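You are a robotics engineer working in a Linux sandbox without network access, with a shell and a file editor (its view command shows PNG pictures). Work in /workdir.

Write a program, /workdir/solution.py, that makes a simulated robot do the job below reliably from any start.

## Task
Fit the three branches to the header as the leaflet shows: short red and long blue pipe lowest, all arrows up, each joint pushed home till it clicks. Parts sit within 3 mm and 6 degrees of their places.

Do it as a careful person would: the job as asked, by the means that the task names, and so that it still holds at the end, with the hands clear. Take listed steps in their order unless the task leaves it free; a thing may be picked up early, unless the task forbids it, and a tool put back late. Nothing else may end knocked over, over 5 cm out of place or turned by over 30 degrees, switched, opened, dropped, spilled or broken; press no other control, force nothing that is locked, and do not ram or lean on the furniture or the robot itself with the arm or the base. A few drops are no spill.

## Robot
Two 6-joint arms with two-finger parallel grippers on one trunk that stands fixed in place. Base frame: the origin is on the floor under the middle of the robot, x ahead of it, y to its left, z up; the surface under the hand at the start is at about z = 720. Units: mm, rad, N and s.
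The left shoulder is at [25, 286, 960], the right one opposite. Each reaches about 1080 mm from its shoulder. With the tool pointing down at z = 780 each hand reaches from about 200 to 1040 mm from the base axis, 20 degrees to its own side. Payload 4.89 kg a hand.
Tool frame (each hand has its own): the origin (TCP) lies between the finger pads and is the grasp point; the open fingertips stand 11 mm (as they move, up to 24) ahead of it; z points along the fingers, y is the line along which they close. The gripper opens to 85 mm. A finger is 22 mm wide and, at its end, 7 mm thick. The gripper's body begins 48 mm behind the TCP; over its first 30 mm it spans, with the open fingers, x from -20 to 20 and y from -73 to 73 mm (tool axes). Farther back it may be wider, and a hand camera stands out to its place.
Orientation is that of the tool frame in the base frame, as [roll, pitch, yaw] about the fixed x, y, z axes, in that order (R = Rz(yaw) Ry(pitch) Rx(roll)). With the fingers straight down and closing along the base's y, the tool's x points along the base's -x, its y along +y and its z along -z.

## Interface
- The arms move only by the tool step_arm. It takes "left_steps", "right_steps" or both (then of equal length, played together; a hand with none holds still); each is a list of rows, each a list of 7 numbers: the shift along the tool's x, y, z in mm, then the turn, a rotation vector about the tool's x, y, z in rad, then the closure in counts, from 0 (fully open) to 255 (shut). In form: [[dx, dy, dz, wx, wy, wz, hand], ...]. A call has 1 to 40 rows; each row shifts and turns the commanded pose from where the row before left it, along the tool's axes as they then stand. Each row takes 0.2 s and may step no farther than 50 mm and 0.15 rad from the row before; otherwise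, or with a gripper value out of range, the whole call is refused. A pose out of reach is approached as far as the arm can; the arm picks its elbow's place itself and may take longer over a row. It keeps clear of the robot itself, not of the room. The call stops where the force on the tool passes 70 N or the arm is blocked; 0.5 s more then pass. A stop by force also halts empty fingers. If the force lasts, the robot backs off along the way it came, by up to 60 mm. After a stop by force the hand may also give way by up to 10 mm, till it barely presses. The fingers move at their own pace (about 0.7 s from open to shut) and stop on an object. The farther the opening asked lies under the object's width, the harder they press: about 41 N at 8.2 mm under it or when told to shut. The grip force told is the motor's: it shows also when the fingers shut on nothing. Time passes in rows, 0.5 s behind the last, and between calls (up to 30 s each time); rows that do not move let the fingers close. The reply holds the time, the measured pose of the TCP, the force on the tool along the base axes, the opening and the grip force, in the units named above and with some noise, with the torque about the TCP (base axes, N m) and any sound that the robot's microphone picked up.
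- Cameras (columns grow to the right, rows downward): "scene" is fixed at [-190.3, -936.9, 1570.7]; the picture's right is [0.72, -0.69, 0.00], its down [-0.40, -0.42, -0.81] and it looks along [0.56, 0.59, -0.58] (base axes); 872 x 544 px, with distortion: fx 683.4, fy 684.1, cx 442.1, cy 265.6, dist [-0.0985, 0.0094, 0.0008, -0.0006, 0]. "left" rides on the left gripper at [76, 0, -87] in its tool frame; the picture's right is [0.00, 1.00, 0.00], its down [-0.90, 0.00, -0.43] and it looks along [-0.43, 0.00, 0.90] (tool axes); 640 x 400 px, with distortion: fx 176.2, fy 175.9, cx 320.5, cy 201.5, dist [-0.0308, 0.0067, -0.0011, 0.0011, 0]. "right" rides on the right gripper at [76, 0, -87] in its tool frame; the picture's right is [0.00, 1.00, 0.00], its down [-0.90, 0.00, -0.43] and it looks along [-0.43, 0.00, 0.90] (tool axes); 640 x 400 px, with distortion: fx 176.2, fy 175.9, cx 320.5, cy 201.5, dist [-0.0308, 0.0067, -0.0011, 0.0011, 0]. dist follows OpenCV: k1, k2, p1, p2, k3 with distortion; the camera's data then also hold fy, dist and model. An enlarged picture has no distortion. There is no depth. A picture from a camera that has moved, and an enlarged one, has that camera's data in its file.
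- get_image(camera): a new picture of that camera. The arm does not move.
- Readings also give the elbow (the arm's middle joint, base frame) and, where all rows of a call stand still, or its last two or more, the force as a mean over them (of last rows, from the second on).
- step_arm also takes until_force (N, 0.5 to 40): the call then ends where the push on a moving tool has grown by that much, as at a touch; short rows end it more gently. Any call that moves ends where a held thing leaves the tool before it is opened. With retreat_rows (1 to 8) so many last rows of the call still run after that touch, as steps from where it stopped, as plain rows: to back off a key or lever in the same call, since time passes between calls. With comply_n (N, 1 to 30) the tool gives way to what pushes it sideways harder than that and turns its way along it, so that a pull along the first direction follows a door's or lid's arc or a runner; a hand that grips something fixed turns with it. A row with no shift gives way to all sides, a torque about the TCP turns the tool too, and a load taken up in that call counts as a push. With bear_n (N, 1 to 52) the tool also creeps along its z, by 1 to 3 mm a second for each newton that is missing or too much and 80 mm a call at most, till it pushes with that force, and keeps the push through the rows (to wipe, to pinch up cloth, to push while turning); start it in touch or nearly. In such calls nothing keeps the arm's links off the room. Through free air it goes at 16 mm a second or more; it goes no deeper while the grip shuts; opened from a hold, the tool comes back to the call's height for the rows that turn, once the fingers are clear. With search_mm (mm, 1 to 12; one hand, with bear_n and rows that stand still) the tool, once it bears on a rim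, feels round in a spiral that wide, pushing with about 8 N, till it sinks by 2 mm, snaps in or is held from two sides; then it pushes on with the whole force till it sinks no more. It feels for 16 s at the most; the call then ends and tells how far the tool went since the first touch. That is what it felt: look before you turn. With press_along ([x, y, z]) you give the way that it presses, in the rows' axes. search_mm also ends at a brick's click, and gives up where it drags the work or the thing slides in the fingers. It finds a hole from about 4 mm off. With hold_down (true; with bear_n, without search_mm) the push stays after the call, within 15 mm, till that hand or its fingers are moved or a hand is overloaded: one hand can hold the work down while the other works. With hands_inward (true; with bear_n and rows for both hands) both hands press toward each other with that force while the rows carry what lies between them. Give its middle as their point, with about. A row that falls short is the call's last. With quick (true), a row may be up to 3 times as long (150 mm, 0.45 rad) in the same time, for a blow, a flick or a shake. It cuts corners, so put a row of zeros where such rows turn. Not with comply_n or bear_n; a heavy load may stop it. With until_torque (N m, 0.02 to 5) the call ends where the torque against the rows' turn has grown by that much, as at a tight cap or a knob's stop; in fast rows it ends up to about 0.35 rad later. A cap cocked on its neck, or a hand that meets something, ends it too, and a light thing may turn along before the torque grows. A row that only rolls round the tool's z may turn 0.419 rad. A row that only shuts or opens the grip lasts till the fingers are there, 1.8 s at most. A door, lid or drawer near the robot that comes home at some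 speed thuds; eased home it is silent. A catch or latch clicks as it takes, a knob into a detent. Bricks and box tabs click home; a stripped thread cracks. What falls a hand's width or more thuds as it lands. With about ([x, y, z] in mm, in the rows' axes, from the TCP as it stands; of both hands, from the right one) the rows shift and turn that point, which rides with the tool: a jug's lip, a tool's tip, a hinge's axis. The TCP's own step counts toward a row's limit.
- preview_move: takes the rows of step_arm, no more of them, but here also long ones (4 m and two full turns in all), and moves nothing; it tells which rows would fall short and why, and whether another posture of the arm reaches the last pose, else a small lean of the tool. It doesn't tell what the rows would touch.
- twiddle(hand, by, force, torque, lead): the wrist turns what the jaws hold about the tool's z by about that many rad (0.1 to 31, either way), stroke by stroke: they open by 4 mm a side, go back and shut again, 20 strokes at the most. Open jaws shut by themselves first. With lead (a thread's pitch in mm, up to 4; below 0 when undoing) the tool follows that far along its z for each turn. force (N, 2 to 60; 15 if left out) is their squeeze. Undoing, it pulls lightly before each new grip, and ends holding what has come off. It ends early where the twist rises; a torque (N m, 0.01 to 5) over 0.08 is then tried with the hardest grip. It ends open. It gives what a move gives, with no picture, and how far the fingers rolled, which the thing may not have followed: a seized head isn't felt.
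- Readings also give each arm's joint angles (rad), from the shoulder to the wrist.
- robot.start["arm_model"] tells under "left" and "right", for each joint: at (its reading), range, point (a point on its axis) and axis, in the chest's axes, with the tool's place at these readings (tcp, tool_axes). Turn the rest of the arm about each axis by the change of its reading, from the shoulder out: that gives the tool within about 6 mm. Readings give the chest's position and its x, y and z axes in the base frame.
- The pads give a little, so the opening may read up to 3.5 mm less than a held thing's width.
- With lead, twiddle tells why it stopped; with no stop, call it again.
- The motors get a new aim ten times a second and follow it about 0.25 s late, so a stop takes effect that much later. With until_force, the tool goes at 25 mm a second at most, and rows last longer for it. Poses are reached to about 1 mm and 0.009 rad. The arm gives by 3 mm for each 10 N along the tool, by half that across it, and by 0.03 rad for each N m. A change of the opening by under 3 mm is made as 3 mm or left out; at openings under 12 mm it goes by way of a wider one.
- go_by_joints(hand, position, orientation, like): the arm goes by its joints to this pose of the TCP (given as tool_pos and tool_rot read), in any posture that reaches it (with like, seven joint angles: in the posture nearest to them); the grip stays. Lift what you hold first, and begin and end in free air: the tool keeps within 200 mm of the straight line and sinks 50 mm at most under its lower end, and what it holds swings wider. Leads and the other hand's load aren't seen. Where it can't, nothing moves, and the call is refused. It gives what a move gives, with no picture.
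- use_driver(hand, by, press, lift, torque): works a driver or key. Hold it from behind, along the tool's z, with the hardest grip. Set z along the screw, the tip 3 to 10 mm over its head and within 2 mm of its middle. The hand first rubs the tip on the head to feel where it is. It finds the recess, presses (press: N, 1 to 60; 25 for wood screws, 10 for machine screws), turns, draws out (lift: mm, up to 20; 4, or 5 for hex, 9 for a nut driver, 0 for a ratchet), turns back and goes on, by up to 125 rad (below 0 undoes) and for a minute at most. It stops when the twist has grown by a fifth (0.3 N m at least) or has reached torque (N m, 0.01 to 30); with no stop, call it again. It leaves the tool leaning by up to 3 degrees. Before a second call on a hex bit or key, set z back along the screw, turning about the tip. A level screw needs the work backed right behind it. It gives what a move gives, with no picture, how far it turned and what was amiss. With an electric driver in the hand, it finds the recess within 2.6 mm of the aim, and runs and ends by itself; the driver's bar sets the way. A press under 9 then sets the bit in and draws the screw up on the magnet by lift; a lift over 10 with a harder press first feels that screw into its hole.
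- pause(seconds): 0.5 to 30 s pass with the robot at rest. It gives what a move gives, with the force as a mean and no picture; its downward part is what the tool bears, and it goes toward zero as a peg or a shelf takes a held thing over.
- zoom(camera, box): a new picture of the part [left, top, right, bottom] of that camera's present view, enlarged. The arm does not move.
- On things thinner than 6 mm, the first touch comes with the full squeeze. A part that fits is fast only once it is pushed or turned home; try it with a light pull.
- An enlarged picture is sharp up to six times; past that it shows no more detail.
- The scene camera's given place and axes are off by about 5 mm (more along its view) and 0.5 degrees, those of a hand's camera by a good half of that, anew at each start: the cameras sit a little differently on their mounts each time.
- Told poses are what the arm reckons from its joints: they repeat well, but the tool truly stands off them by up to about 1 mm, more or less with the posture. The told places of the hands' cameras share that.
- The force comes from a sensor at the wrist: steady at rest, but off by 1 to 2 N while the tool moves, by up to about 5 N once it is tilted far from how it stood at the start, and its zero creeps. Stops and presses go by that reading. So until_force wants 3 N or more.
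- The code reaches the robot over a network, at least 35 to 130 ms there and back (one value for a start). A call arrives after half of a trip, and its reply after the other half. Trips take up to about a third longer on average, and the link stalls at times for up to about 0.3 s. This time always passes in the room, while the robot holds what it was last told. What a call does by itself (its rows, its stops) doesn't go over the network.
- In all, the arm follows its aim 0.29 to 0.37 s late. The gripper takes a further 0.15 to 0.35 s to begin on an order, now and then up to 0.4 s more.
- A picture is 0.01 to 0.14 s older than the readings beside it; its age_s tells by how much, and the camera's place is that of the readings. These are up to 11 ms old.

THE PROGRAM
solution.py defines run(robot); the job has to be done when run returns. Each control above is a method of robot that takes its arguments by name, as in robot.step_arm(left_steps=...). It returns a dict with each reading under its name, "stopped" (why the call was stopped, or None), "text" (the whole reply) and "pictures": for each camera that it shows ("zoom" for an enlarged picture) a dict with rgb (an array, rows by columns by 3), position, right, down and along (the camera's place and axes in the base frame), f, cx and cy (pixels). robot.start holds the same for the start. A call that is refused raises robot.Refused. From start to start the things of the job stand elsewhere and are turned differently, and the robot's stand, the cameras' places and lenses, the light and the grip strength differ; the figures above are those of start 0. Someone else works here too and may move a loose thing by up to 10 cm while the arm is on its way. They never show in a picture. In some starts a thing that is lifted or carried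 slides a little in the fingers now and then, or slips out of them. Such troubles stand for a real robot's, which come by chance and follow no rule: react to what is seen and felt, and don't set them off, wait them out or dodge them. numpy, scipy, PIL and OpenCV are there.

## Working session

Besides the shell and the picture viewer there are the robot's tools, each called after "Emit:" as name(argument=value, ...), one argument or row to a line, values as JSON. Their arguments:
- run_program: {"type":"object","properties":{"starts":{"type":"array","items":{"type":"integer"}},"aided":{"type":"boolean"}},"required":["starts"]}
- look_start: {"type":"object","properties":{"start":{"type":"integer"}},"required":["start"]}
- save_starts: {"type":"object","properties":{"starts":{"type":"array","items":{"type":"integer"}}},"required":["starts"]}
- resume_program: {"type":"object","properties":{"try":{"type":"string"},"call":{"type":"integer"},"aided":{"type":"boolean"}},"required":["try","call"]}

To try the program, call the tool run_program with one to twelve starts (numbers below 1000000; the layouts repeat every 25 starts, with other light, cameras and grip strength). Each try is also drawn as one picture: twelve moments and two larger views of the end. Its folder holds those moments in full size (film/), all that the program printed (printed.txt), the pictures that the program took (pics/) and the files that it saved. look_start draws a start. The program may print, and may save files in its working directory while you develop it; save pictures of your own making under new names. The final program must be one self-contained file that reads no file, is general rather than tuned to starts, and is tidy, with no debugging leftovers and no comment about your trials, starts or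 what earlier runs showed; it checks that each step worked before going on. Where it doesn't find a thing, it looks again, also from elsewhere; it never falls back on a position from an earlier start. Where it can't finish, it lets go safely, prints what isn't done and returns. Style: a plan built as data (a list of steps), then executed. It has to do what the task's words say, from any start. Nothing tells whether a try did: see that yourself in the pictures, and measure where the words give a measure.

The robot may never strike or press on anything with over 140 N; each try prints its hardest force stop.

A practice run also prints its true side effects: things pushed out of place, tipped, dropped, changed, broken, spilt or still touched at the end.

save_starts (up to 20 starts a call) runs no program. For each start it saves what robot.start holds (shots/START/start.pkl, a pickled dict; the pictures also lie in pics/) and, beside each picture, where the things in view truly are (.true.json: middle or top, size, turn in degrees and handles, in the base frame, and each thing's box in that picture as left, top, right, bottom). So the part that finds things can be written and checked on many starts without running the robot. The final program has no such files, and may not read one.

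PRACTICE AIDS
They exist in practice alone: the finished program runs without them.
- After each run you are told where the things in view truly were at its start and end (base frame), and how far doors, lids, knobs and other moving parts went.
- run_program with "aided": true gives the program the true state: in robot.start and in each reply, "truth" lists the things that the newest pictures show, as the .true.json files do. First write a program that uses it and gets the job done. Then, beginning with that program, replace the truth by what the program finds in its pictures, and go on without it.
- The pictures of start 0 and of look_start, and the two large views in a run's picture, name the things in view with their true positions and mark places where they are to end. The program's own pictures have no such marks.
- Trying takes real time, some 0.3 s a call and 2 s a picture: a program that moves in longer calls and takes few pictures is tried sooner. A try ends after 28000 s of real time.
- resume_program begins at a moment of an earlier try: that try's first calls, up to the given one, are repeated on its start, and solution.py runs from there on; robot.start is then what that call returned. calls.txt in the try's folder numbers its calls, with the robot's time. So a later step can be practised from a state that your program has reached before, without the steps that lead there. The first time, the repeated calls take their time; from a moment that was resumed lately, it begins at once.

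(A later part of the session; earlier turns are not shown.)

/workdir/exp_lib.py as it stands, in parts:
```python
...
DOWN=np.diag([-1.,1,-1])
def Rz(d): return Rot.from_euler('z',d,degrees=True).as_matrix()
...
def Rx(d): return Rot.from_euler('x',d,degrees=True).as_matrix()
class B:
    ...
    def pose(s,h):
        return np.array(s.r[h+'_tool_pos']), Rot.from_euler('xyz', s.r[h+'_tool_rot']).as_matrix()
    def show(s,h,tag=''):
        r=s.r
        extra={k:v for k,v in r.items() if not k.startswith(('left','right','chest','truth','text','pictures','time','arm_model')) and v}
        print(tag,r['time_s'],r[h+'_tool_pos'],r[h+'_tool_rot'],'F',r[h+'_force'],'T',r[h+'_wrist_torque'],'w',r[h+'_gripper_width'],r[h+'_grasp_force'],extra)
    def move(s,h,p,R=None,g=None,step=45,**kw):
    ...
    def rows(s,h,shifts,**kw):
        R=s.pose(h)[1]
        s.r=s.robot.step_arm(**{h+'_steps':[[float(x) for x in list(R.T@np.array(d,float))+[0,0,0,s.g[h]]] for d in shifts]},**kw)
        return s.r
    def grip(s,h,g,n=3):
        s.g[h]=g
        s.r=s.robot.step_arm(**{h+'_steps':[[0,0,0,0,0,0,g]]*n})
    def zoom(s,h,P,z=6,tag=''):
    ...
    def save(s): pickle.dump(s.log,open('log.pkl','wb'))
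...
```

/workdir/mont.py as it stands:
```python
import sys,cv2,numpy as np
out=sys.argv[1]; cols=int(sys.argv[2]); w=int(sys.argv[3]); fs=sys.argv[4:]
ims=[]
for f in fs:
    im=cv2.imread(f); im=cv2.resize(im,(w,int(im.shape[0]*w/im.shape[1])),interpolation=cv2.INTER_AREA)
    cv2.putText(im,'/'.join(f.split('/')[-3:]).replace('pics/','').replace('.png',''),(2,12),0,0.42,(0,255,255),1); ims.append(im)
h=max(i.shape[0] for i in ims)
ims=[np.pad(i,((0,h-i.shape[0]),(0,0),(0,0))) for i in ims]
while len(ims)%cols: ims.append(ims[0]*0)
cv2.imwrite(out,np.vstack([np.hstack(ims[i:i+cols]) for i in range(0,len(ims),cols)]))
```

View /workdir/v/a.png

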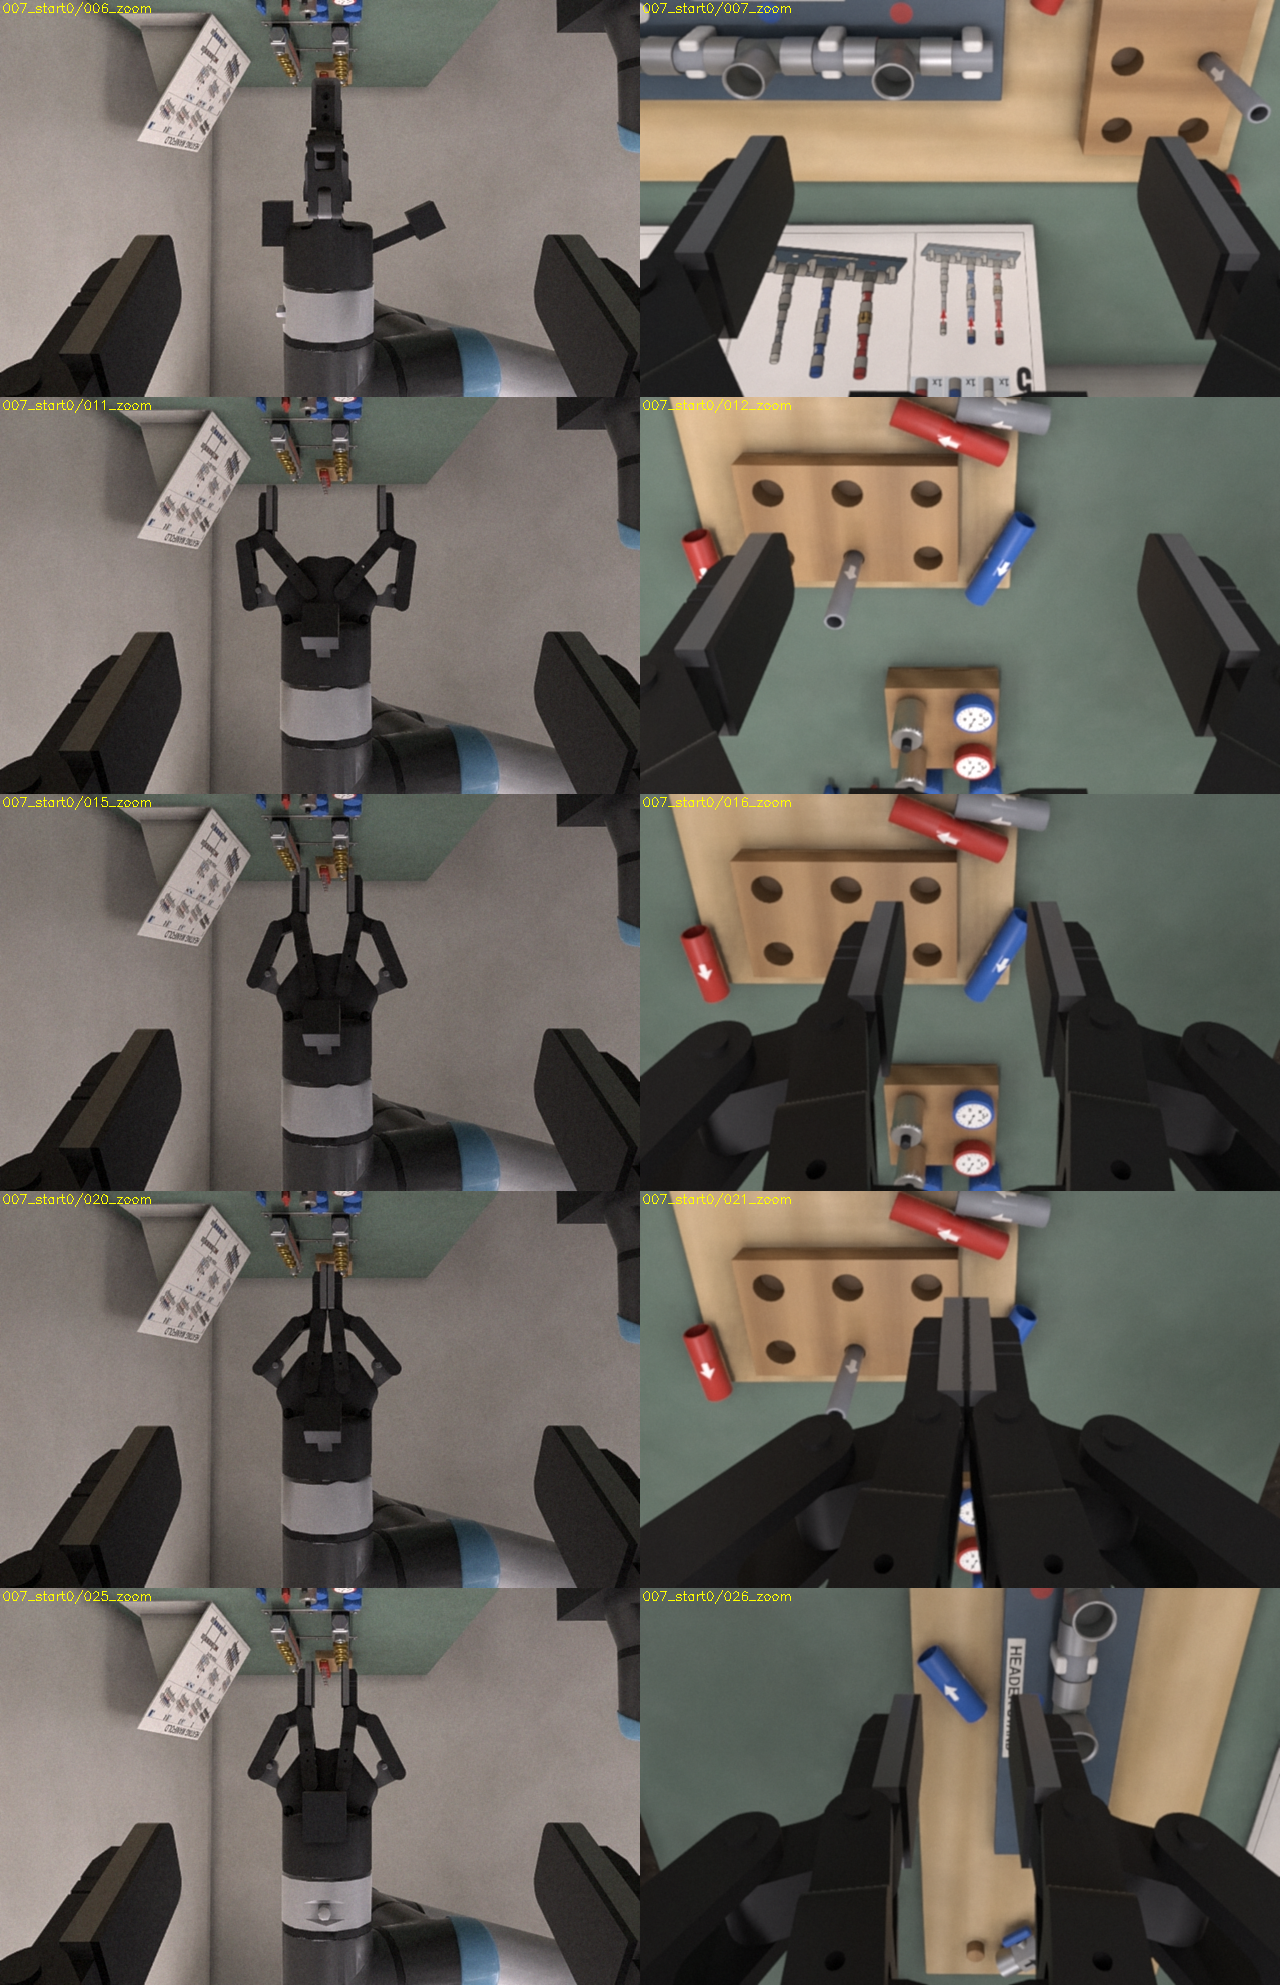

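```bash
cd /workdir; python3 - <<'E'
import pickle,numpy as np,cv2
L=pickle.load(open('runs/007_start0/log.pkl','rb'))
outs=[]
for i in (0,2,4,8):
    p=L[i][2]['pictures']['zoom']; tp,tR=L[i+1][3]
    k=2.2
    U,V=np.meshgrid(np.arange(-110,110,1/k),np.arange(-200,40,1/k))
    ax=tR[:,0] if i==0 else tR[:,1]
    P=tp+U[...,None]*ax+V[...,None]*tR[:,2]-p['position']
    z=P@p['along'];u=P@p['right']/z*p['f']+p['cx'];v=P@p['down']/z*p['f']+p['cy']
    im=cv2.remap(p['rgb'],u.astype('f'),v.astype('f'),cv2.INTER_CUBIC)
    im=(255*(im/255.)**0.55).astype(np.uint8)[...,::-1].copy()
    for g in range(-100,110,20):
        x=int((g+110)*k); im[:,x]=(0,200,0) if g else (0,0,255); cv2.putText(im,str(g),(x,10),0,.35,(255,0,0))
    for g in range(-180,40,20):
        y=int((g+200)*k); im[y,:]=(0,200,0) if g else (0,0,255); cv2.putText(im,str(g),(0,y),0,.35,(255,0,0))
    outs.append(im)
cv2.imwrite('v/a.png',np.hstack(outs))
E
```

```text
(no output)
```

View /workdir/v/a.png

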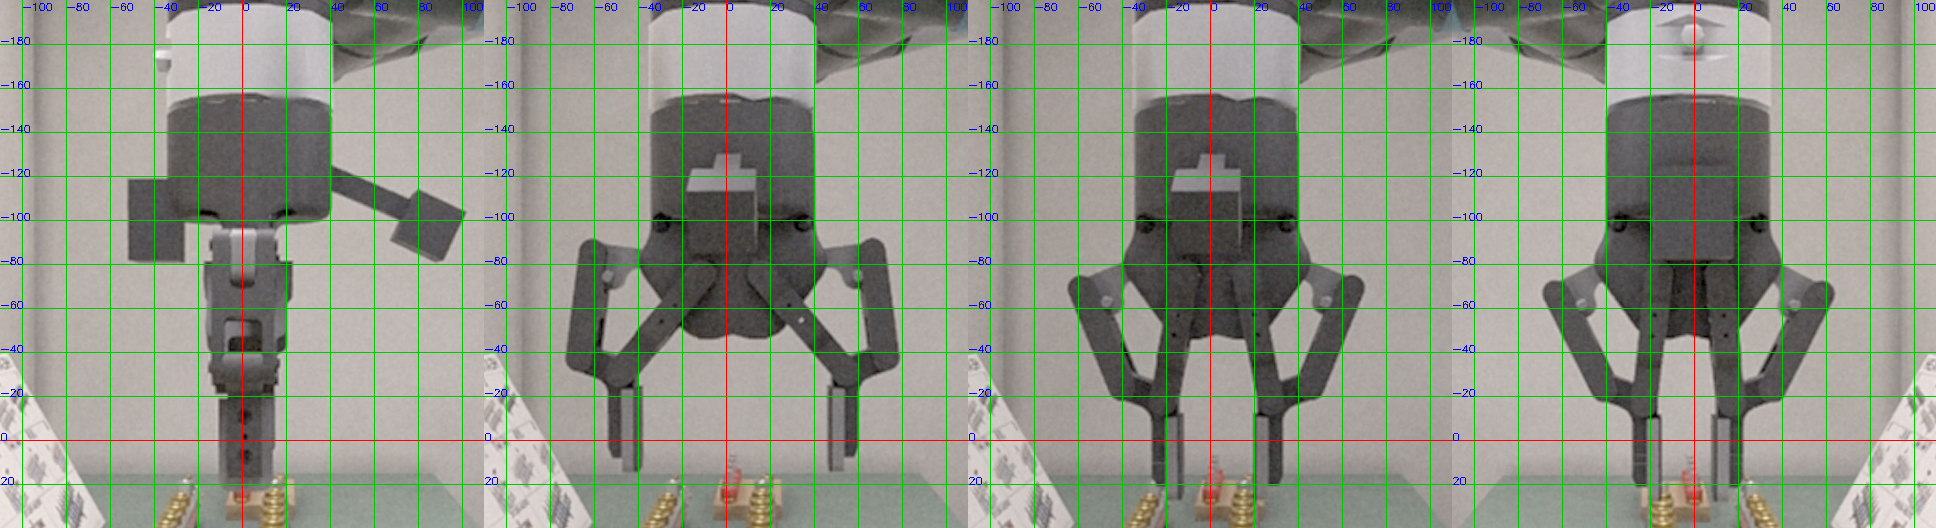

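```bash
cd /workdir; cat >> exp_lib.py <<'E'
UP=np.array([0,0,1.])
def toolR(a,u,th):
    th=np.radians(th); z=-(a*np.cos(th)+u*np.sin(th)); x=-a*np.sin(th)+u*np.cos(th)
    return np.column_stack([x,np.cross(z,x),z])
def dirn(d): return np.array([np.cos(np.radians(d)),np.sin(np.radians(d)),0])
def counts(w): return int(round(np.interp(w,[0,22.8,31.9,85.2],[250,185,160,0])))
def pick(b,h,c,deg,s,th,cz,w):
    a=dirn(deg); R=toolR(a,UP,th); G=np.array(c,float)+s*a; p=G-R[:,2]*cz
    b.move(h,p+[0,0,150],R,counts(w)); b.move(h,p+[0,0,30],R); b.zoom(h,G,3,'pre'); b.move(h,p,R,step=5,until_force=8); b.show(h,'down')
    b.grip(h,255,2); b.show(h,'shut'); b.move(h,p+[0,0,200],R); b.show(h,'up'); b.zoom(h,b.pose(h)[0]+R[:,2]*cz,3,'held')
def over(b,h,P,az,th,cz,gap=10):
    R=toolR(UP,-dirn(az),th); p=np.array(P,float)-R[:,2]*cz
    b.move(h,p+[0,0,100],R); b.move(h,p+[0,0,gap],R);b.move(h,p+[0,0,gap],R); b.show(h,'over')
    return p,R
E
cat exp_lib.py > solution.py; cat >> solution.py <<'E'
def run(robot):
    b=B(robot)
    b.move('right',[560,-330,950],Rx(55)@Rz(90)@DOWN)
    pick(b,'left',[775,259,743],96,12,60,19,36)
    p,R=over(b,'left',[638,15,804+45],-10,60,19,8)
    b.zoom('left',[638,15,812],3); b.zoom('right',[638,15,825],6)
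    for i in range(16):
        b.rows('left',[[0,0,-2.5]]); b.show('left','d%d'%i)
        if b.r['left_force'][2]>40: break
    b.zoom('left',[638,15,812],3); b.zoom('right',[638,15,825],6)
    b.save()
E
```

```text
(no output)
```

Emit:
run_program(
  starts=[0],
)

```text
start 0: the program ran to its end; ended at 34 s after 31 calls; force stops 0; side effects: riser hot low is still touched; picture: runs/008_start0/film.png
truly, at the start (base frame, mm): short red pipe middle [775.0, 259.0, 743.0], turned 6.0 degrees; check valve middle [487.0, -147.0, 734.0], turned 144.0 degrees; long red pipe middle [570.0, 134.0, 743.0], turned -113.0 degrees; red stop end middle [475.0, -505.0, 733.0], turned -33.0 degrees; long blue pipe middle [530.0, 250.0, 743.0], turned -26.0 degrees; ball valve middle [627.0, -379.0, 746.0], turned 130.0 degrees; short blue pipe middle [550.0, -66.0, 743.0], turned 36.0 degrees; blue stop end middle [428.0, -295.0, 734.0], turned 19.0 degrees; thick grey pipe middle [532.0, 118.0, 743.0], turned 81.0 degrees; pipe reducer middle [702.0, -380.0, 744.0], turned 23.0 degrees; thin grey pipe middle [648.0, 240.0, 780.0], turned -90.0 degrees; white stop end middle [468.0, -322.0, 730.0], turned -158.0 degrees; header kit board middle [648.0, -80.0, 737.0], turned -90.0 degrees; header stand middle [638.0, -80.0, 768.0], turned -90.0 degrees; air vent middle [610.0, 424.0, 762.0], turned -90.0 degrees; blue thermometer middle [548.0, 424.0, 743.0], turned -90.0 degrees
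truly, at the end (base frame, mm): short red pipe middle [638.0, 15.0, 815.0], turned -178.0 degrees; check valve middle [487.0, -147.0, 734.0], turned 144.0 degrees; long red pipe middle [570.0, 134.0, 743.0], turned -113.0 degrees; red stop end middle [475.0, -505.0, 733.0], turned -33.0 degrees; long blue pipe middle [530.0, 250.0, 743.0], turned -26.0 degrees; ball valve middle [626.0, -379.0, 746.0], turned 130.0 degrees; short blue pipe middle [550.0, -66.0, 743.0], turned 36.0 degrees; blue stop end middle [428.0, -295.0, 734.0], turned 19.0 degrees; thick grey pipe middle [532.0, 118.0, 743.0], turned 81.0 degrees; pipe reducer middle [702.0, -380.0, 744.0], turned 22.0 degrees; thin grey pipe middle [648.0, 240.0, 780.0], turned -90.0 degrees; white stop end middle [468.0, -322.0, 730.0], turned -158.0 degrees; header kit board middle [648.0, -80.0, 737.0], turned -90.0 degrees; header stand middle [638.0, -80.0, 768.0], turned -90.0 degrees; leaflet middle [931.0, -84.0, 853.0], turned -90.0 degrees; air vent middle [610.0, 424.0, 762.0], turned -90.0 degrees
dict_keys(['stopped', 'text', '2.92 times; it has an f, cx and cy of its own', 'pictures']) 2.92 times; it has an f, cx and cy of its own
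down 9.9 [773.0, 280.7, 759.2] [-3.135, -0.523, -1.473] F [2.2, 1.4, 0.8] T [-0.11, 0.31, -0.1] w 36.0 0.0 {}
shut 11.4 [772.9, 280.7, 759.2] [-3.133, -0.522, -1.475] F [2.0, 1.1, 0.6] T [-0.09, 0.29, -0.08] w 21.6 40.5 {}
up 13.1 [773.5, 280.5, 959.2] [3.135, -0.527, -1.463] F [2.0, 2.1, 0.1] T [-0.24, 0.29, -0.11] w 21.6 40.8 {}
over 19.5 [621.5, 17.9, 866.9] [3.14, 1.051, 2.969] F [2.6, 0.3, -3.4] T [-0.11, -0.18, 0.03] w 21.6 40.9 {}
d0 20.6 [621.3, 17.8, 863.9] [3.14, 1.052, 2.969] F [2.4, 0.6, -2.8] T [-0.13, -0.11, -0.03] w 21.6 40.8 {}
d1 21.5 [621.3, 18.0, 861.5] [3.14, 1.051, 2.969] F [2.3, 0.2, -3.0] T [-0.11, -0.15, 0.04] w 21.6 40.9 {}
d2 22.6 [621.2, 18.1, 858.8] [3.14, 1.051, 2.969] F [1.6, 0.0, -3.1] T [-0.09, -0.19, 0.08] w 21.6 40.7 {}
d3 23.5 [621.4, 18.0, 856.7] [3.14, 1.052, 2.969] F [2.4, -0.5, -2.0] T [-0.07, -0.14, 0.09] w 21.6 41.0 {}
d4 24.4 [621.7, 17.6, 853.7] [3.14, 1.052, 2.971] F [1.7, 0.1, -3.1] T [-0.12, -0.24, 0.02] w 21.6 40.7 {}
d5 25.3 [621.8, 17.8, 851.5] [3.14, 1.052, 2.969] F [1.7, -0.1, -2.6] T [-0.05, -0.14, 0.11] w 21.6 40.8 {}
d6 26.2 [621.4, 17.8, 848.8] [3.14, 1.052, 2.969] F [2.0, -0.1, -3.4] T [-0.07, -0.22, 0.07] w 21.6 41.0 {}
d7 27.1 [621.6, 17.7, 846.5] [3.14, 1.051, 2.969] F [2.3, 0.3, -3.5] T [-0.12, -0.21, 0.02] w 21.6 40.8 {}
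d8 28.0 [621.7, 17.9, 843.5] [3.14, 1.051, 2.969] F [3.0, 0.4, -3.9] T [-0.18, -0.24, -0.05] w 21.6 40.8 {}
d9 28.9 [621.3, 17.8, 842.3] [-3.14, 1.054, 2.973] F [3.7, -2.0, -2.2] T [-0.14, -0.29, 0.05] w 21.6 40.9 {}
d10 29.8 [621.4, 17.8, 839.0] [3.14, 1.052, 2.969] F [2.3, 0.0, -3.1] T [-0.1, -0.21, 0.04] w 21.6 40.5 {}
d11 30.7 [621.7, 18.0, 838.0] [3.14, 1.052, 2.967] F [2.6, 0.3, -0.7] T [-0.2, -0.25, -0.06] w 21.6 41.4 {}
d12 31.6 [621.4, 18.0, 837.8] [3.14, 1.06, 2.967] F [3.7, -0.7, 5.1] T [-0.23, -0.37, -0.07] w 21.6 41.1 {}
d13 32.5 [621.2, 18.0, 837.6] [3.14, 1.064, 2.969] F [3.7, -0.3, 9.8] T [-0.26, -0.47, -0.11] w 21.6 41.4 {}
d14 33.4 [620.8, 17.7, 836.6] [3.14, 1.064, 2.97] F [2.7, 0.1, 15.0] T [-0.18, -0.42, -0.01] w 21.6 41.0 {'heard': 'snap'}
d15 34.3 [620.7, 17.8, 836.5] [3.141, 1.068, 2.972] F [4.9, -0.9, 19.3] T [-0.18, -0.41, -0.01] w 21.6 41.1 {}
```

```bash
cd /workdir; python3 mont.py v/a.png 3 600 runs/008*/pics/*zoom.png
```

```text
(no output)
```

View /workdir/v/a.png

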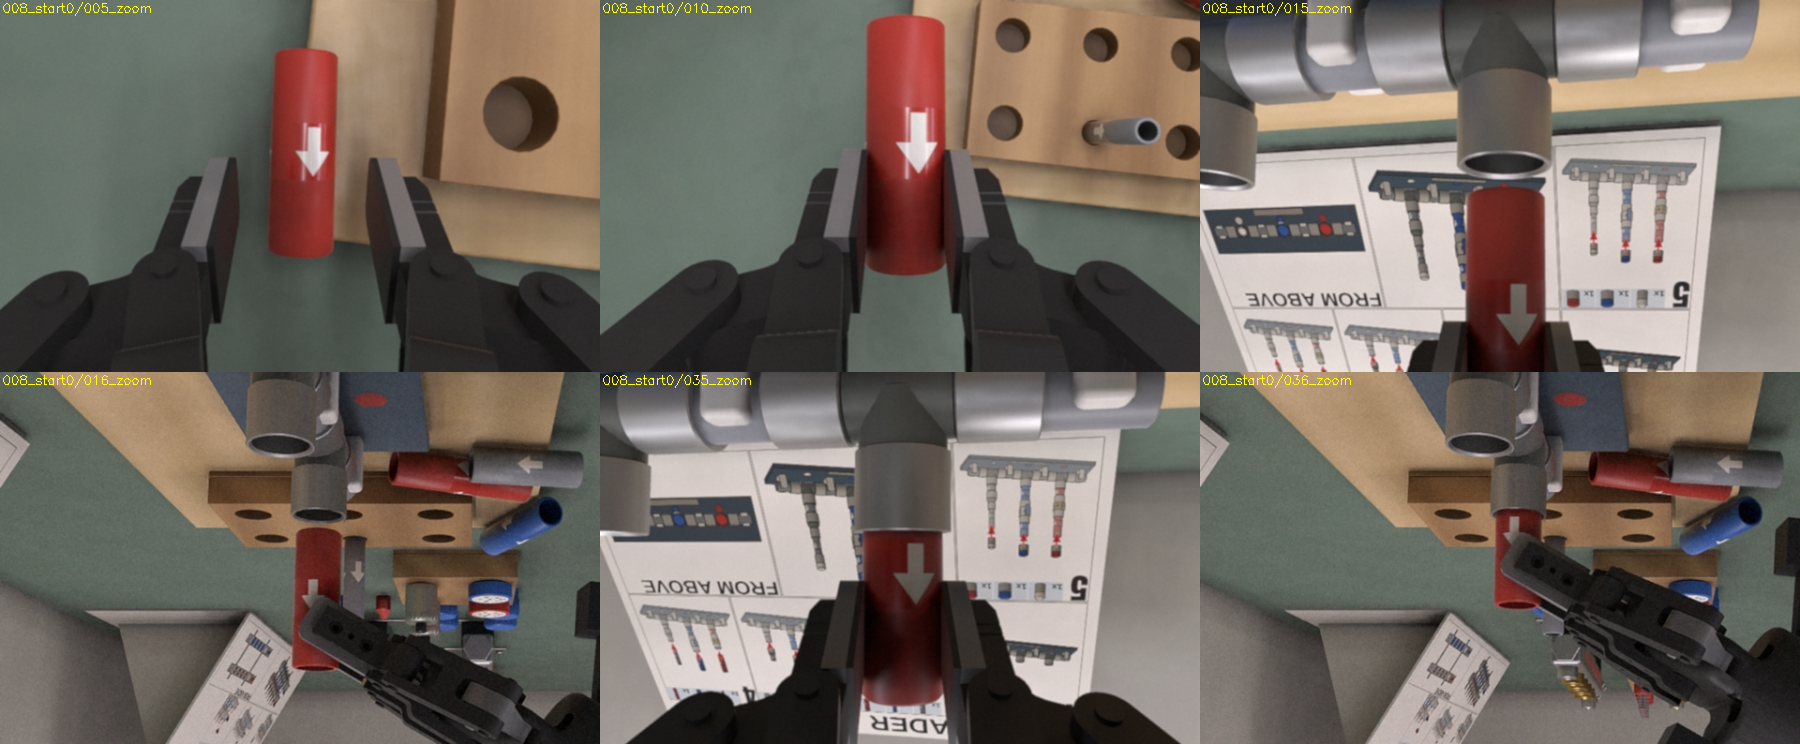

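```bash
cd /workdir; sed -n 10,14p runs/008*/calls.txt; cat exp_lib.py > solution.py; cat >> solution.py <<'E'
def run(robot):
    b=B(robot); b.g['left']=255
    R=toolR(UP,-dirn(-10),60); p=np.array([638,15,804+45])-R[:,2]*19
    for off in [(0,.7),(0,1.4),(0,2.1),(0,2.8),(0,-1.4),(0,-2.1),(1.4,0),(2.1,0),(-1.4,0),(-2.1,0)]:
        q=p+[off[0],off[1],4]
        b.move('left',q,R); b.move('left',q,R); 
        b.rows('left',[[0,0,-2]]*7,until_force=6); b.show('left',str(off))
        b.rows('left',[[0,0,6]]*3)
    for tilt in (3,6):
        Rt=Rx(tilt)@R; q=np.array([638,15,804])+Rx(tilt)@(p-[638,15,804])+[0,0,4]
        b.move('left',q,Rt); b.move('left',q,Rt); 
        b.rows('left',[[0,0,-2]]*10,until_force=6); b.show('left','tilt%d'%tilt)
        b.rows('left',[[0,0,6]]*4)
    b.move('left',p+[0,0,4],R); b.move('left',p+[0,0,4],R)
    b.rows('left',[[0,0,-3]]*13,until_force=26); b.show('left','push')
    b.r=robot.pause(seconds=0.5); b.show('left','pause')
    b.grip('left',150); b.show('left','open')
    b.move('left',p+[-40,0,60],R)
    b.move('left',[638,15,900],DOWN)
    b.move('left',[638,15,848],DOWN); b.grip('left',255); b.show('left','regrip')
    for i in range(4):
        b.r=robot.step_arm(left_steps=[[0,0,0,0,0,0.05,255]]*2); b.show('left','twist')
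    for i in range(3):
        b.rows('left',[[0,0,1.5]]); b.show('left','pull')
    b.grip('left',0)
    b.move('left',[638,15,950],DOWN)
E
```

```text
10 18.6 s step_arm
11 19.5 s step_arm
12 19.6 s zoom
13 19.7 s zoom
14 20.6 s step_arm
```

Emit:
resume_program(
  try="008_start0",
  call=11,
)

```text
start 0: the program ran to its end; ended at 104 s after 66 calls; force stops 0; side effects: none; picture: runs/009_start0/film.png
truly, at the start (base frame, mm): short red pipe middle [775.0, 259.0, 743.0], turned 6.0 degrees; check valve middle [487.0, -147.0, 734.0], turned 144.0 degrees; long red pipe middle [570.0, 134.0, 743.0], turned -113.0 degrees; red stop end middle [475.0, -505.0, 733.0], turned -33.0 degrees; long blue pipe middle [530.0, 250.0, 743.0], turned -26.0 degrees; ball valve middle [627.0, -379.0, 746.0], turned 130.0 degrees; short blue pipe middle [550.0, -66.0, 743.0], turned 36.0 degrees; blue stop end middle [428.0, -295.0, 734.0], turned 19.0 degrees; thick grey pipe middle [532.0, 118.0, 743.0], turned 81.0 degrees; pipe reducer middle [702.0, -380.0, 744.0], turned 23.0 degrees; thin grey pipe middle [648.0, 240.0, 780.0], turned -90.0 degrees; white stop end middle [468.0, -322.0, 730.0], turned -158.0 degrees; header kit board middle [648.0, -80.0, 737.0], turned -90.0 degrees; header stand middle [638.0, -80.0, 768.0], turned -90.0 degrees; air vent middle [610.0, 424.0, 762.0], turned -90.0 degrees; blue thermometer middle [548.0, 424.0, 743.0], turned -90.0 degrees
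truly, at the end (base frame, mm): short red pipe middle [638.0, 15.0, 815.0], turned -179.0 degrees; check valve middle [487.0, -147.0, 734.0], turned 144.0 degrees; long red pipe middle [570.0, 134.0, 743.0], turned -113.0 degrees; red stop end middle [475.0, -505.0, 733.0], turned -33.0 degrees; long blue pipe middle [530.0, 250.0, 743.0], turned -26.0 degrees; ball valve middle [626.0, -379.0, 746.0], turned 130.0 degrees; short blue pipe middle [550.0, -66.0, 743.0], turned 36.0 degrees; blue stop end middle [428.0, -295.0, 734.0], turned 19.0 degrees; thick grey pipe middle [532.0, 118.0, 743.0], turned 81.0 degrees; pipe reducer middle [702.0, -380.0, 744.0], turned 21.0 degrees; thin grey pipe middle [648.0, 240.0, 780.0], turned -90.0 degrees; white stop end middle [468.0, -322.0, 730.0], turned -158.0 degrees; header stand middle [638.0, -80.0, 768.0], turned -90.0 degrees; header kit board middle [648.0, -80.0, 737.0], turned -90.0 degrees; leaflet middle [931.0, -84.0, 853.0], turned -90.0 degrees
 as the tool got"}
tilt3 71.4 [621.2, 15.2, 856.8] [3.037, 1.035, 2.874] F [2.0, 0.5, -3.5] T [-0.1, -0.21, -0.01] w 21.6 41.1 {'stopped': "stopped in row 6 (left hand): the force on the tool changed by as much as was asked; the commanded pose now lies on the row's line, as far along as the tool got", 'stopped in row 6 (left hand)': "the force on the tool changed by as much as was asked; the commanded pose now lies on the row's line, as far along as the tool got"}
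tilt6 76.4 [620.9, 12.6, 856.9] [2.946, 1.021, 2.798] F [2.1, 0.6, -3.9] T [-0.12, -0.27, 0.0] w 21.6 40.8 {'stopped': "stopped in row 5 (left hand): the force on the tool changed by as much as was asked; the commanded pose now lies on the row's line, as far along as the tool got", 'stopped in row 5 (left hand)': "the force on the tool changed by as much as was asked; the commanded pose now lies on the row's line, as far along as the tool got"}
push 83.2 [621.6, 17.5, 836.4] [-3.14, 1.065, 2.969] F [2.5, 0.8, -1.5] T [-0.25, -0.42, -0.09] w 21.6 40.3 {'stopped': "stopped in row 13 (left hand): the force on the tool changed by as much as was asked; the commanded pose now lies on the row's line, as far along as the tool got", 'heard': 'snap', 'stopped in row 13 (left hand)': "the force on the tool changed by as much as was asked; the commanded pose now lies on the row's line, as far along as the tool got"}
pause 84.3 [621.7, 17.5, 836.5] [3.14, 1.056, 2.967] F [2.8, 0.9, 0.2] T [-0.22, -0.42, -0.03] w 21.6 40.3 {}
open 86.0 [621.8, 17.4, 835.7] [-3.138, 1.044, 2.972] F [2.2, 0.3, -3.2] T [-0.11, -0.17, 0.01] w 35.2 0.1 {}
regrip 92.6 [638.6, 14.7, 848.4] [-3.141, 0.005, -3.136] F [0.9, -1.5, -0.6] T [-0.19, 0.12, 0.01] w 22.1 41.1 {}
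twist 93.7 [639.1, 14.6, 848.4] [-3.14, 0.002, 3.054] F [1.3, -2.9, -0.2] T [-0.16, -0.15, 0.25] w 21.6 40.9 {}
twist 94.8 [638.8, 14.7, 848.4] [-3.138, 0.002, 2.958] F [1.5, -2.1, -0.2] T [-0.16, 0.13, 0.4] w 21.6 40.8 {}
twist 96.0 [639.1, 14.7, 848.4] [-3.138, -0.003, 2.861] F [0.8, -5.8, -0.6] T [-0.02, 0.01, 0.46] w 22.1 40.3 {}
twist 97.0 [638.9, 14.7, 848.4] [-3.138, 0.004, 2.756] F [0.4, -5.4, -0.3] T [0.05, 0.07, 0.35] w 22.1 40.9 {}
pull 98.0 [638.8, 14.7, 848.4] [-3.138, 0.004, 2.754] F [1.1, -5.9, -2.5] T [0.03, 0.01, 0.32] w 22.1 40.8 {}
pull 98.8 [638.8, 14.8, 848.3] [-3.138, 0.003, 2.752] F [2.4, -6.0, -4.5] T [-0.01, 0.07, 0.27] w 22.1 40.8 {}
pull 99.8 [638.8, 14.8, 848.3] [-3.138, 0.003, 2.749] F [3.1, -6.5, -8.9] T [-0.03, 0.01, 0.19] w 22.1 41.0 {}
```

```bash
cd /workdir; cut -c1-150 runs/009*/printed.txt | head -12; sed -i "s/extra={k:v for k,v in r.items() if not k.startswith(('left','right','chest','truth','text','pictures','time','arm_model')) and v}/extra={k:str(v)[:70] for k,v in r.items() if not k.startswith(('left','right','chest','truth','text','pictures','time','arm_model','stopped in')) and v}/" exp_lib.py
```

```text
(0, 0.7) 23.5 [621.9, 18.1, 849.2] [-3.135, 1.044, 2.967] F [3.6, -2.3, -1.8] T [-0.15, -0.24, 0.06] w 21.6 41.1 {}
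(0, 1.4) 28.2 [621.8, 18.5, 857.6] [3.142, 1.051, 2.971] F [1.9, -1.2, -3.0] T [-0.11, -0.17, 0.11] w 21.6 41.1 {'stopped': "stopped in row 5 (left ha
(0, 2.1) 32.9 [620.6, 19.9, 858.8] [3.13, 1.046, 2.951] F [1.5, -0.1, -1.4] T [-0.07, -0.14, 0.08] w 21.6 40.9 {'stopped': "stopped in row 5 (left han
(0, 2.8) 37.6 [620.8, 20.3, 858.9] [-3.129, 1.047, 2.981] F [1.5, -0.2, -1.6] T [-0.05, -0.2, 0.07] w 21.6 40.7 {'stopped': "stopped in row 5 (left ha
(0, -1.4) 42.3 [621.9, 16.5, 857.5] [-3.133, 1.045, 2.969] F [2.9, 0.6, -2.4] T [-0.12, -0.03, -0.03] w 21.6 40.7 {'stopped': "stopped in row 5 (left 
(0, -2.1) 47.1 [621.1, 15.7, 857.9] [3.127, 1.046, 2.958] F [2.8, 0.9, -2.6] T [-0.09, -0.19, 0.02] w 21.6 40.5 {'stopped': "stopped in row 6 (left ha
(1.4, 0) 51.9 [623.1, 17.5, 858.1] [3.137, 1.047, 2.96] F [0.7, 0.1, -2.9] T [-0.07, -0.13, 0.05] w 21.6 41.2 {'stopped': "stopped in row 5 (left hand
(2.1, 0) 56.6 [624.4, 17.6, 858.5] [3.137, 1.049, 2.96] F [2.8, 0.6, -2.0] T [-0.12, -0.2, -0.04] w 21.6 40.9 {'stopped': "stopped in row 6 (left hand
(-1.4, 0) 61.9 [621.1, 17.9, 848.9] [-3.131, 1.044, 2.981] F [2.0, 0.1, -3.6] T [-0.1, -0.23, 0.08] w 21.6 40.7 {}
(-2.1, 0) 66.6 [620.1, 17.8, 857.5] [3.136, 1.047, 2.96] F [2.3, 0.2, -3.3] T [-0.1, -0.2, 0.04] w 21.6 40.4 {'stopped': "stopped in row 5 (left hand)
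tilt3 71.4 [621.2, 15.2, 856.8] [3.037, 1.035, 2.874] F [2.0, 0.5, -3.5] T [-0.1, -0.21, -0.01] w 21.6 41.1 {'stopped': "stopped in row 6 (left hand):
tilt6 76.4 [620.9, 12.6, 856.9] [2.946, 1.021, 2.798] F [2.1, 0.6, -3.9] T [-0.12, -0.27, 0.0] w 21.6 40.8 {'stopped': "stopped in row 5 (left hand): 
```

```bash
cd /workdir; mkdir -p src
cat > src/a_geom.py <<'E'
"""Fits the three branches to the pipe header, layer by layer as the leaflet shows.

Every part is found in pictures, taken with a slanted grip so that the hand can stand it up,
measured again over its joint, and pushed down until the click is heard. Units: mm, rad, N.
"""
from dataclasses import dataclass
from functools import lru_cache
from itertools import product

import cv2
import numpy as np
from scipy import ndimage
from scipy.spatial.transform import Rotation

UP = np.array([0.0, 0.0, 1.0])
TABLE_Z, BOARD_Z, STAND_Z, RACK_Z, RIM_Z = 720.0, 732.0, 742.0, 754.0, 804.0


class Trouble(Exception):
    """A step did not work; it may be tried again."""


# ---------------------------------------------------------------- geometry

def unit(v):
    v = np.asarray(v, float)
    return v / np.linalg.norm(v, axis=-1, keepdims=True)


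def level(angle):
    """The horizontal direction at this azimuth."""
    return np.array([np.cos(angle), np.sin(angle), 0.0])


def turn(rotvec):
    return Rotation.from_rotvec(rotvec).as_matrix()


def angle_between(a, b):
    return float(np.arccos(np.clip(unit(a) @ unit(b), -1, 1)))


def axes(z, x_hint):
    """The rotation with this z axis and its x axis as near as can be to the hint."""
    z = unit(z)
    y = unit(np.cross(z, x_hint))
    return np.column_stack([np.cross(y, z), y, z])


class Pose:
    def __init__(self, p=(0, 0, 0), R=None):
        self.p = np.array(p, float)
        self.R = np.eye(3) if R is None else np.array(R, float)

    x = property(lambda self: self.R[:, 0])
    y = property(lambda self: self.R[:, 1])
    z = property(lambda self: self.R[:, 2])

    def __call__(self, points):
        return np.asarray(points, float) @ self.R.T + self.p

    def __matmul__(self, other):
        return Pose(self(other.p), self.R @ other.R)

    def inv(self):
        return Pose(-self.p @ self.R, self.R.T)

    def local(self, points):
        return (np.asarray(points, float) - self.p) @ self.R

    def shifted(self, shift):
        return Pose(self.p + shift, self.R)

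    def nudged(self, change):
        """Shifted and turned by six numbers in its own axes."""
        return self @ Pose(change[:3], turn(change[3:]))


class Solid:
    """A box (three half sizes) or a cylinder along z (radius and half length)."""

    def __init__(self, pose, half):
        self.pose, self.half = pose, np.array(half, float)
        self.reach = float(np.linalg.norm(self.half))

    def placed(self, pose):
        return Solid(pose @ self.pose, self.half)

    def distance(self, points):
        q = self.pose.local(points)
        if len(self.half) == 2:
            q = np.stack([np.hypot(q[..., 0], q[..., 1]), q[..., 2]], -1)
        q = np.abs(q) - self.half
        return np.linalg.norm(np.maximum(q, 0), axis=-1) + np.minimum(q.max(-1), 0)

    def skin(self, spacing):
        """Points on the surface."""
        lines = [np.linspace(-h, h, int(np.ceil(2 * h / spacing)) + 1) for h in self.half]
        if len(self.half) == 3:
            grid = np.stack(np.meshgrid(*lines), -1).reshape(-1, 3)
            return self.pose(grid[np.isclose(np.abs(grid), self.half).any(1)])
        around = np.linspace(0, 2 * np.pi, max(8, int(7 * self.half[0] / spacing)), endpoint=False)
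        return self.pose([self.half[0] * level(a) + z * UP for a in around for z in lines[1]])


def box(xs, ys, zs):
    spans = np.array([xs, ys, zs], float)
    return Solid(Pose(spans.mean(1)), np.abs(spans[:, 1] - spans[:, 0]) / 2)


def rod(a, b, radius):
    a, b = np.array(a, float), np.array(b, float)
    hint = np.eye(3)[np.argmin(np.abs(b - a))]
    return Solid(Pose((a + b) / 2, axes(b - a, hint)), (radius, np.linalg.norm(b - a) / 2))


def distances(solids, points, limit=60.0):
    """For each point the distance to the nearest solid, told up to the limit."""
    flat = points.reshape(-1, 3)
    result = np.full(len(flat), limit)
    if len(flat):
        low, high = flat.min(0), flat.max(0)
        middle, spread = (low + high) / 2, np.linalg.norm(high - low) / 2
        for solid in solids:
            if solid.distance(middle) < spread + limit:
                result = np.minimum(result, solid.distance(flat))
    return result.reshape(points.shape[:-1])

E
cat > src/c_arm.py <<'E'

# ---------------------------------------------------------------- the robot

CAMERA_AT = np.array([76.0, 0.0, -87.0])
UPPER_ARM, FOREARM, WRIST_OFFSET, WRIST_LINK, TOOL_LENGTH = 425.0, 392.0, 134.0, 100.0, 242.0
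MAX_TWIST = 2.98


def fingertip(width):
    """How far the fingertips stand ahead of the TCP at this opening."""
    return float(np.sqrt(57.15 ** 2 - (width / 2 - 5) ** 2) - 32.4)


def finger_solids(width):
    half, tip = width / 2, fingertip(width)
    return [solid for side in (1, -1) for solid in (
        box((-11, 11), (side * half, side * (half + 7)), (tip - 38, tip)),
        box((-10, 10), (side * (half + 7), side * (half + 13)), (tip - 38, tip - 6)))]


def palm_solids(width):
    half, tip = width / 2, fingertip(width)
    links = [solid for side in (1, -1) for solid in (
        box((-19, 19), (side * (half + 2), side * (half + 16)), (tip - 60, tip - 38)),
        box((-14, 14), (side * (half + 16), side * (half + 33)), (tip - 60, tip - 42)),
        box((-20, 20), (0, side * (62 + width / 7)), (-92, -46)))]
    camera = Solid(Pose((84, 0, -98), turn([0, -0.44, 0])), (14, 14, 14))
    return links + [camera, rod((38, 0, -120), (75, 0, -103), 7), rod((0, 0, -96), (0, 0, -200), 40),
                    box((-56, -26), (-19, 19), (-120, -80))]


def hand_solids(width):
    return finger_solids(width) + palm_solids(width)


@lru_cache(maxsize=None)
def finger_points(width):
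    return np.vstack([s.skin(3.7) for s in finger_solids(width)])


@lru_cache(maxsize=None)
def hand_points(width):
    return np.vstack([s.skin(12) for s in hand_solids(width)])


class Arm:
    """One arm: its posture for a tool pose, its readings and its moves."""

    def __init__(self, robot, name):
        self.robot, self.name = robot, name
        start = robot.start
        self.shoulder = np.add(start["arm_model"][name]["point"][0], start["chest position"])
        self.side = np.sign(self.shoulder[1])
        self.reading = start
        self.closure = 0
        self.mount = Pose()
        self.clicked = False

    @property
    def pose(self):
        rotation = Rotation.from_euler("xyz", self.reading[self.name + "_tool_rot"])
        return Pose(self.reading[self.name + "_tool_pos"], rotation.as_matrix())

    @property
    def width(self):
        return self.reading[self.name + "_gripper_width"]

    @property
    def force(self):
        return np.array(self.reading[self.name + "_force"])

    def wrist(self, p, z):
        """The wrist's middle, the normal of the arm's plane and the axis of the middle wrist joint."""
        middle = p - TOOL_LENGTH * z
        dx, dy = (middle - self.shoulder)[:2]
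        swing = np.arcsin(min(1.0, WRIST_OFFSET / np.hypot(dx, dy)))
        normal = level(np.arctan2(dy, dx) + self.side * swing + np.pi / 2)
        return middle, normal, unit(np.cross(z, normal))

    def twist(self, pose):
        """The angle of the last joint."""
        link = self.wrist(pose.p, pose.z)[2]
        return float(np.arctan2(link @ pose.y, -link @ pose.x)) * -1

    def posed(self, p, z, twist):
        p, z = np.asarray(p, float), unit(z)
        return Pose(p, axes(z, -self.wrist(p, z)[2]) @ turn(-twist * UP))

    def joints(self, pose):
        """Elbow, forearm's end, first wrist joint and wrist's middle; None where out of reach."""
        middle, normal, link = self.wrist(pose.p, pose.z)
        first = middle - WRIST_LINK * link
        end = first + self.side * WRIST_OFFSET * normal
        span = np.linalg.norm(end - self.shoulder)
        if not 190 < span < UPPER_ARM + FOREARM - 12 or abs(pose.z @ normal) > 0.94:
            return None
        if abs(self.twist(pose)) > MAX_TWIST:
            return None
        bend = np.arccos((UPPER_ARM ** 2 + span ** 2 - FOREARM ** 2) / (2 * UPPER_ARM * span))
        elbow = self.shoulder + UPPER_ARM * turn(-bend * normal) @ unit(end - self.shoulder)
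        return elbow, end, first, middle

    def clearance(self, pose, width, solids, load=None):
        """The least distance of hand, load and links from the solids; -inf where out of reach."""
        joints = self.joints(pose)
        if joints is None:
            return -np.inf
        points = hand_points(round(width))
        if load is not None:
            points = np.vstack([points, load])
        links = np.vstack([np.linspace(a, b, 6) for a, b in zip(joints, joints[1:])])
        return min(distances(solids, pose(points)).min(), distances(solids, links, 130.0).min() - 64)

    def solids(self):
        """The arm as an obstacle to the other one."""
        pose = self.pose
        joints = self.joints(pose) or (pose.p - TOOL_LENGTH * pose.z,)
        links = [rod(a - 50 * unit(b - a), b + 50 * unit(b - a), 70) for a, b in zip(joints, joints[1:])]
        return links + [rod(pose((0, 0, 25)), pose((0, 0, -300)), 105)]

    def between(self, a, b, step):
        """Poses from a to b, one a row, with the last joint kept within its range."""
        twists = self.twist(a), self.twist(b)
        swing = angle_between(a.z, b.z) + abs(twists[1] - twists[0])
        count = int(max(np.linalg.norm(b.p - a.p) / step, swing / 0.11)) + 1
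        while True:
            poses = [self.posed(a.p + t * (b.p - a.p), a.z + t * (b.z - a.z), np.interp(t, (0, 1), twists))
                     for t in np.linspace(0, 1, count + 1)]
            if all(np.trace(m.R.T @ n.R) > 1 + 2 * np.cos(0.14) for m, n in zip(poses, poses[1:])):
                return poses[1:]
            count += 1 + count // 4

    def play(self, rows, **options):
        """Runs the rows; tells whether they all ran."""
        for first in range(0, len(rows), 40):
            steps = [[float(v) for v in row] + [self.closure] for row in rows[first:first + 40]]
            self.reading = self.robot.step_arm(**{self.name + "_steps": steps}, **options)
            self.clicked |= "snap" in str(self.reading.get("heard"))
            if self.reading["stopped"]:
                return False
        return True

    def follow(self, poses, **options):
        changes = [a.inv() @ b for a, b in zip([self.pose] + poses, poses)]
        return self.play([np.r_[c.p, Rotation.from_matrix(c.R).as_rotvec()] for c in changes], **options)

    def move(self, goal, step=30.0, **options):
        return self.follow(self.between(self.pose, goal, step), **options)

    def settle(self, goal, tolerance=0.5):
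        """Takes out what is left over from a move."""
        for _ in range(4):
            if np.linalg.norm(self.pose.p - goal.p) < tolerance and np.abs(self.pose.R - goal.R).max() < 0.007:
                break
            self.move(goal, 10.0)

    def open_to(self, width):
        self.closure = int(round(np.interp(width, (0, 22.8, 31.9, 60.0, 85.0), (255, 185, 160, 79, 0))))
        self.play([np.zeros(6)] * 2)

E
cat > build.sh <<'E'
#!/bin/bash
# build.sh [dev tail]: concatenates the sources into solution.py
cd /workdir; cat src/[a-y]_*.py > core.py; cat core.py ${1:-src/z_run.py} > solution.py
E
chmod +x build.sh; cat src/a_geom.py src/c_arm.py > core.py
python3 - <<'E'
import pickle,numpy as np
from core import *
class Rb: pass
for i in (0,3):
  rb=Rb(); rb.start=pickle.load(open(f'shots/{i}/start.pkl','rb'))
  for n in ('left','right'):
    a=Arm(rb,n); P=a.pose
    print(a.twist(P), rb.start[n+'_joint angles'][6], np.round(a.joints(P),0).tolist(), rb.start[n+'_elbow'], np.abs(a.posed(P.p,P.z,a.twist(P)).R-P.R).max())
print(len(finger_points(30)),len(hand_points(30)))
E
```

```text
0.2515688051502555 0.251 [[214.0, 380.0, 1354.0], [580.0, 286.0, 1249.0], [546.0, 156.0, 1249.0], [643.0, 131.0, 1249.0]] [213.0, 373.1, 1354.1] 5.551115123125783e-16
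0.26335047797770267 -0.262 [[65.0, -421.0, 1385.0], [436.0, -521.0, 1306.0], [471.0, -392.0, 1306.0], [567.0, -418.0, 1305.0]] [66.9, -415.0, 1385.0] 1.1102230246251565e-16
0.14111363272262117 0.14 [[202.0, 400.0, 1360.0], [584.0, 346.0, 1292.0], [566.0, 213.0, 1292.0], [665.0, 199.0, 1292.0]] [201.1, 393.0, 1360.0] 2.220446049250313e-16
0.1466773731159911 -0.148 [[71.0, -422.0, 1385.0], [454.0, -480.0, 1328.0], [474.0, -348.0, 1328.0], [573.0, -363.0, 1328.0]] [72.0, -414.9, 1384.9] 1.1102230246251565e-16
744 928
```

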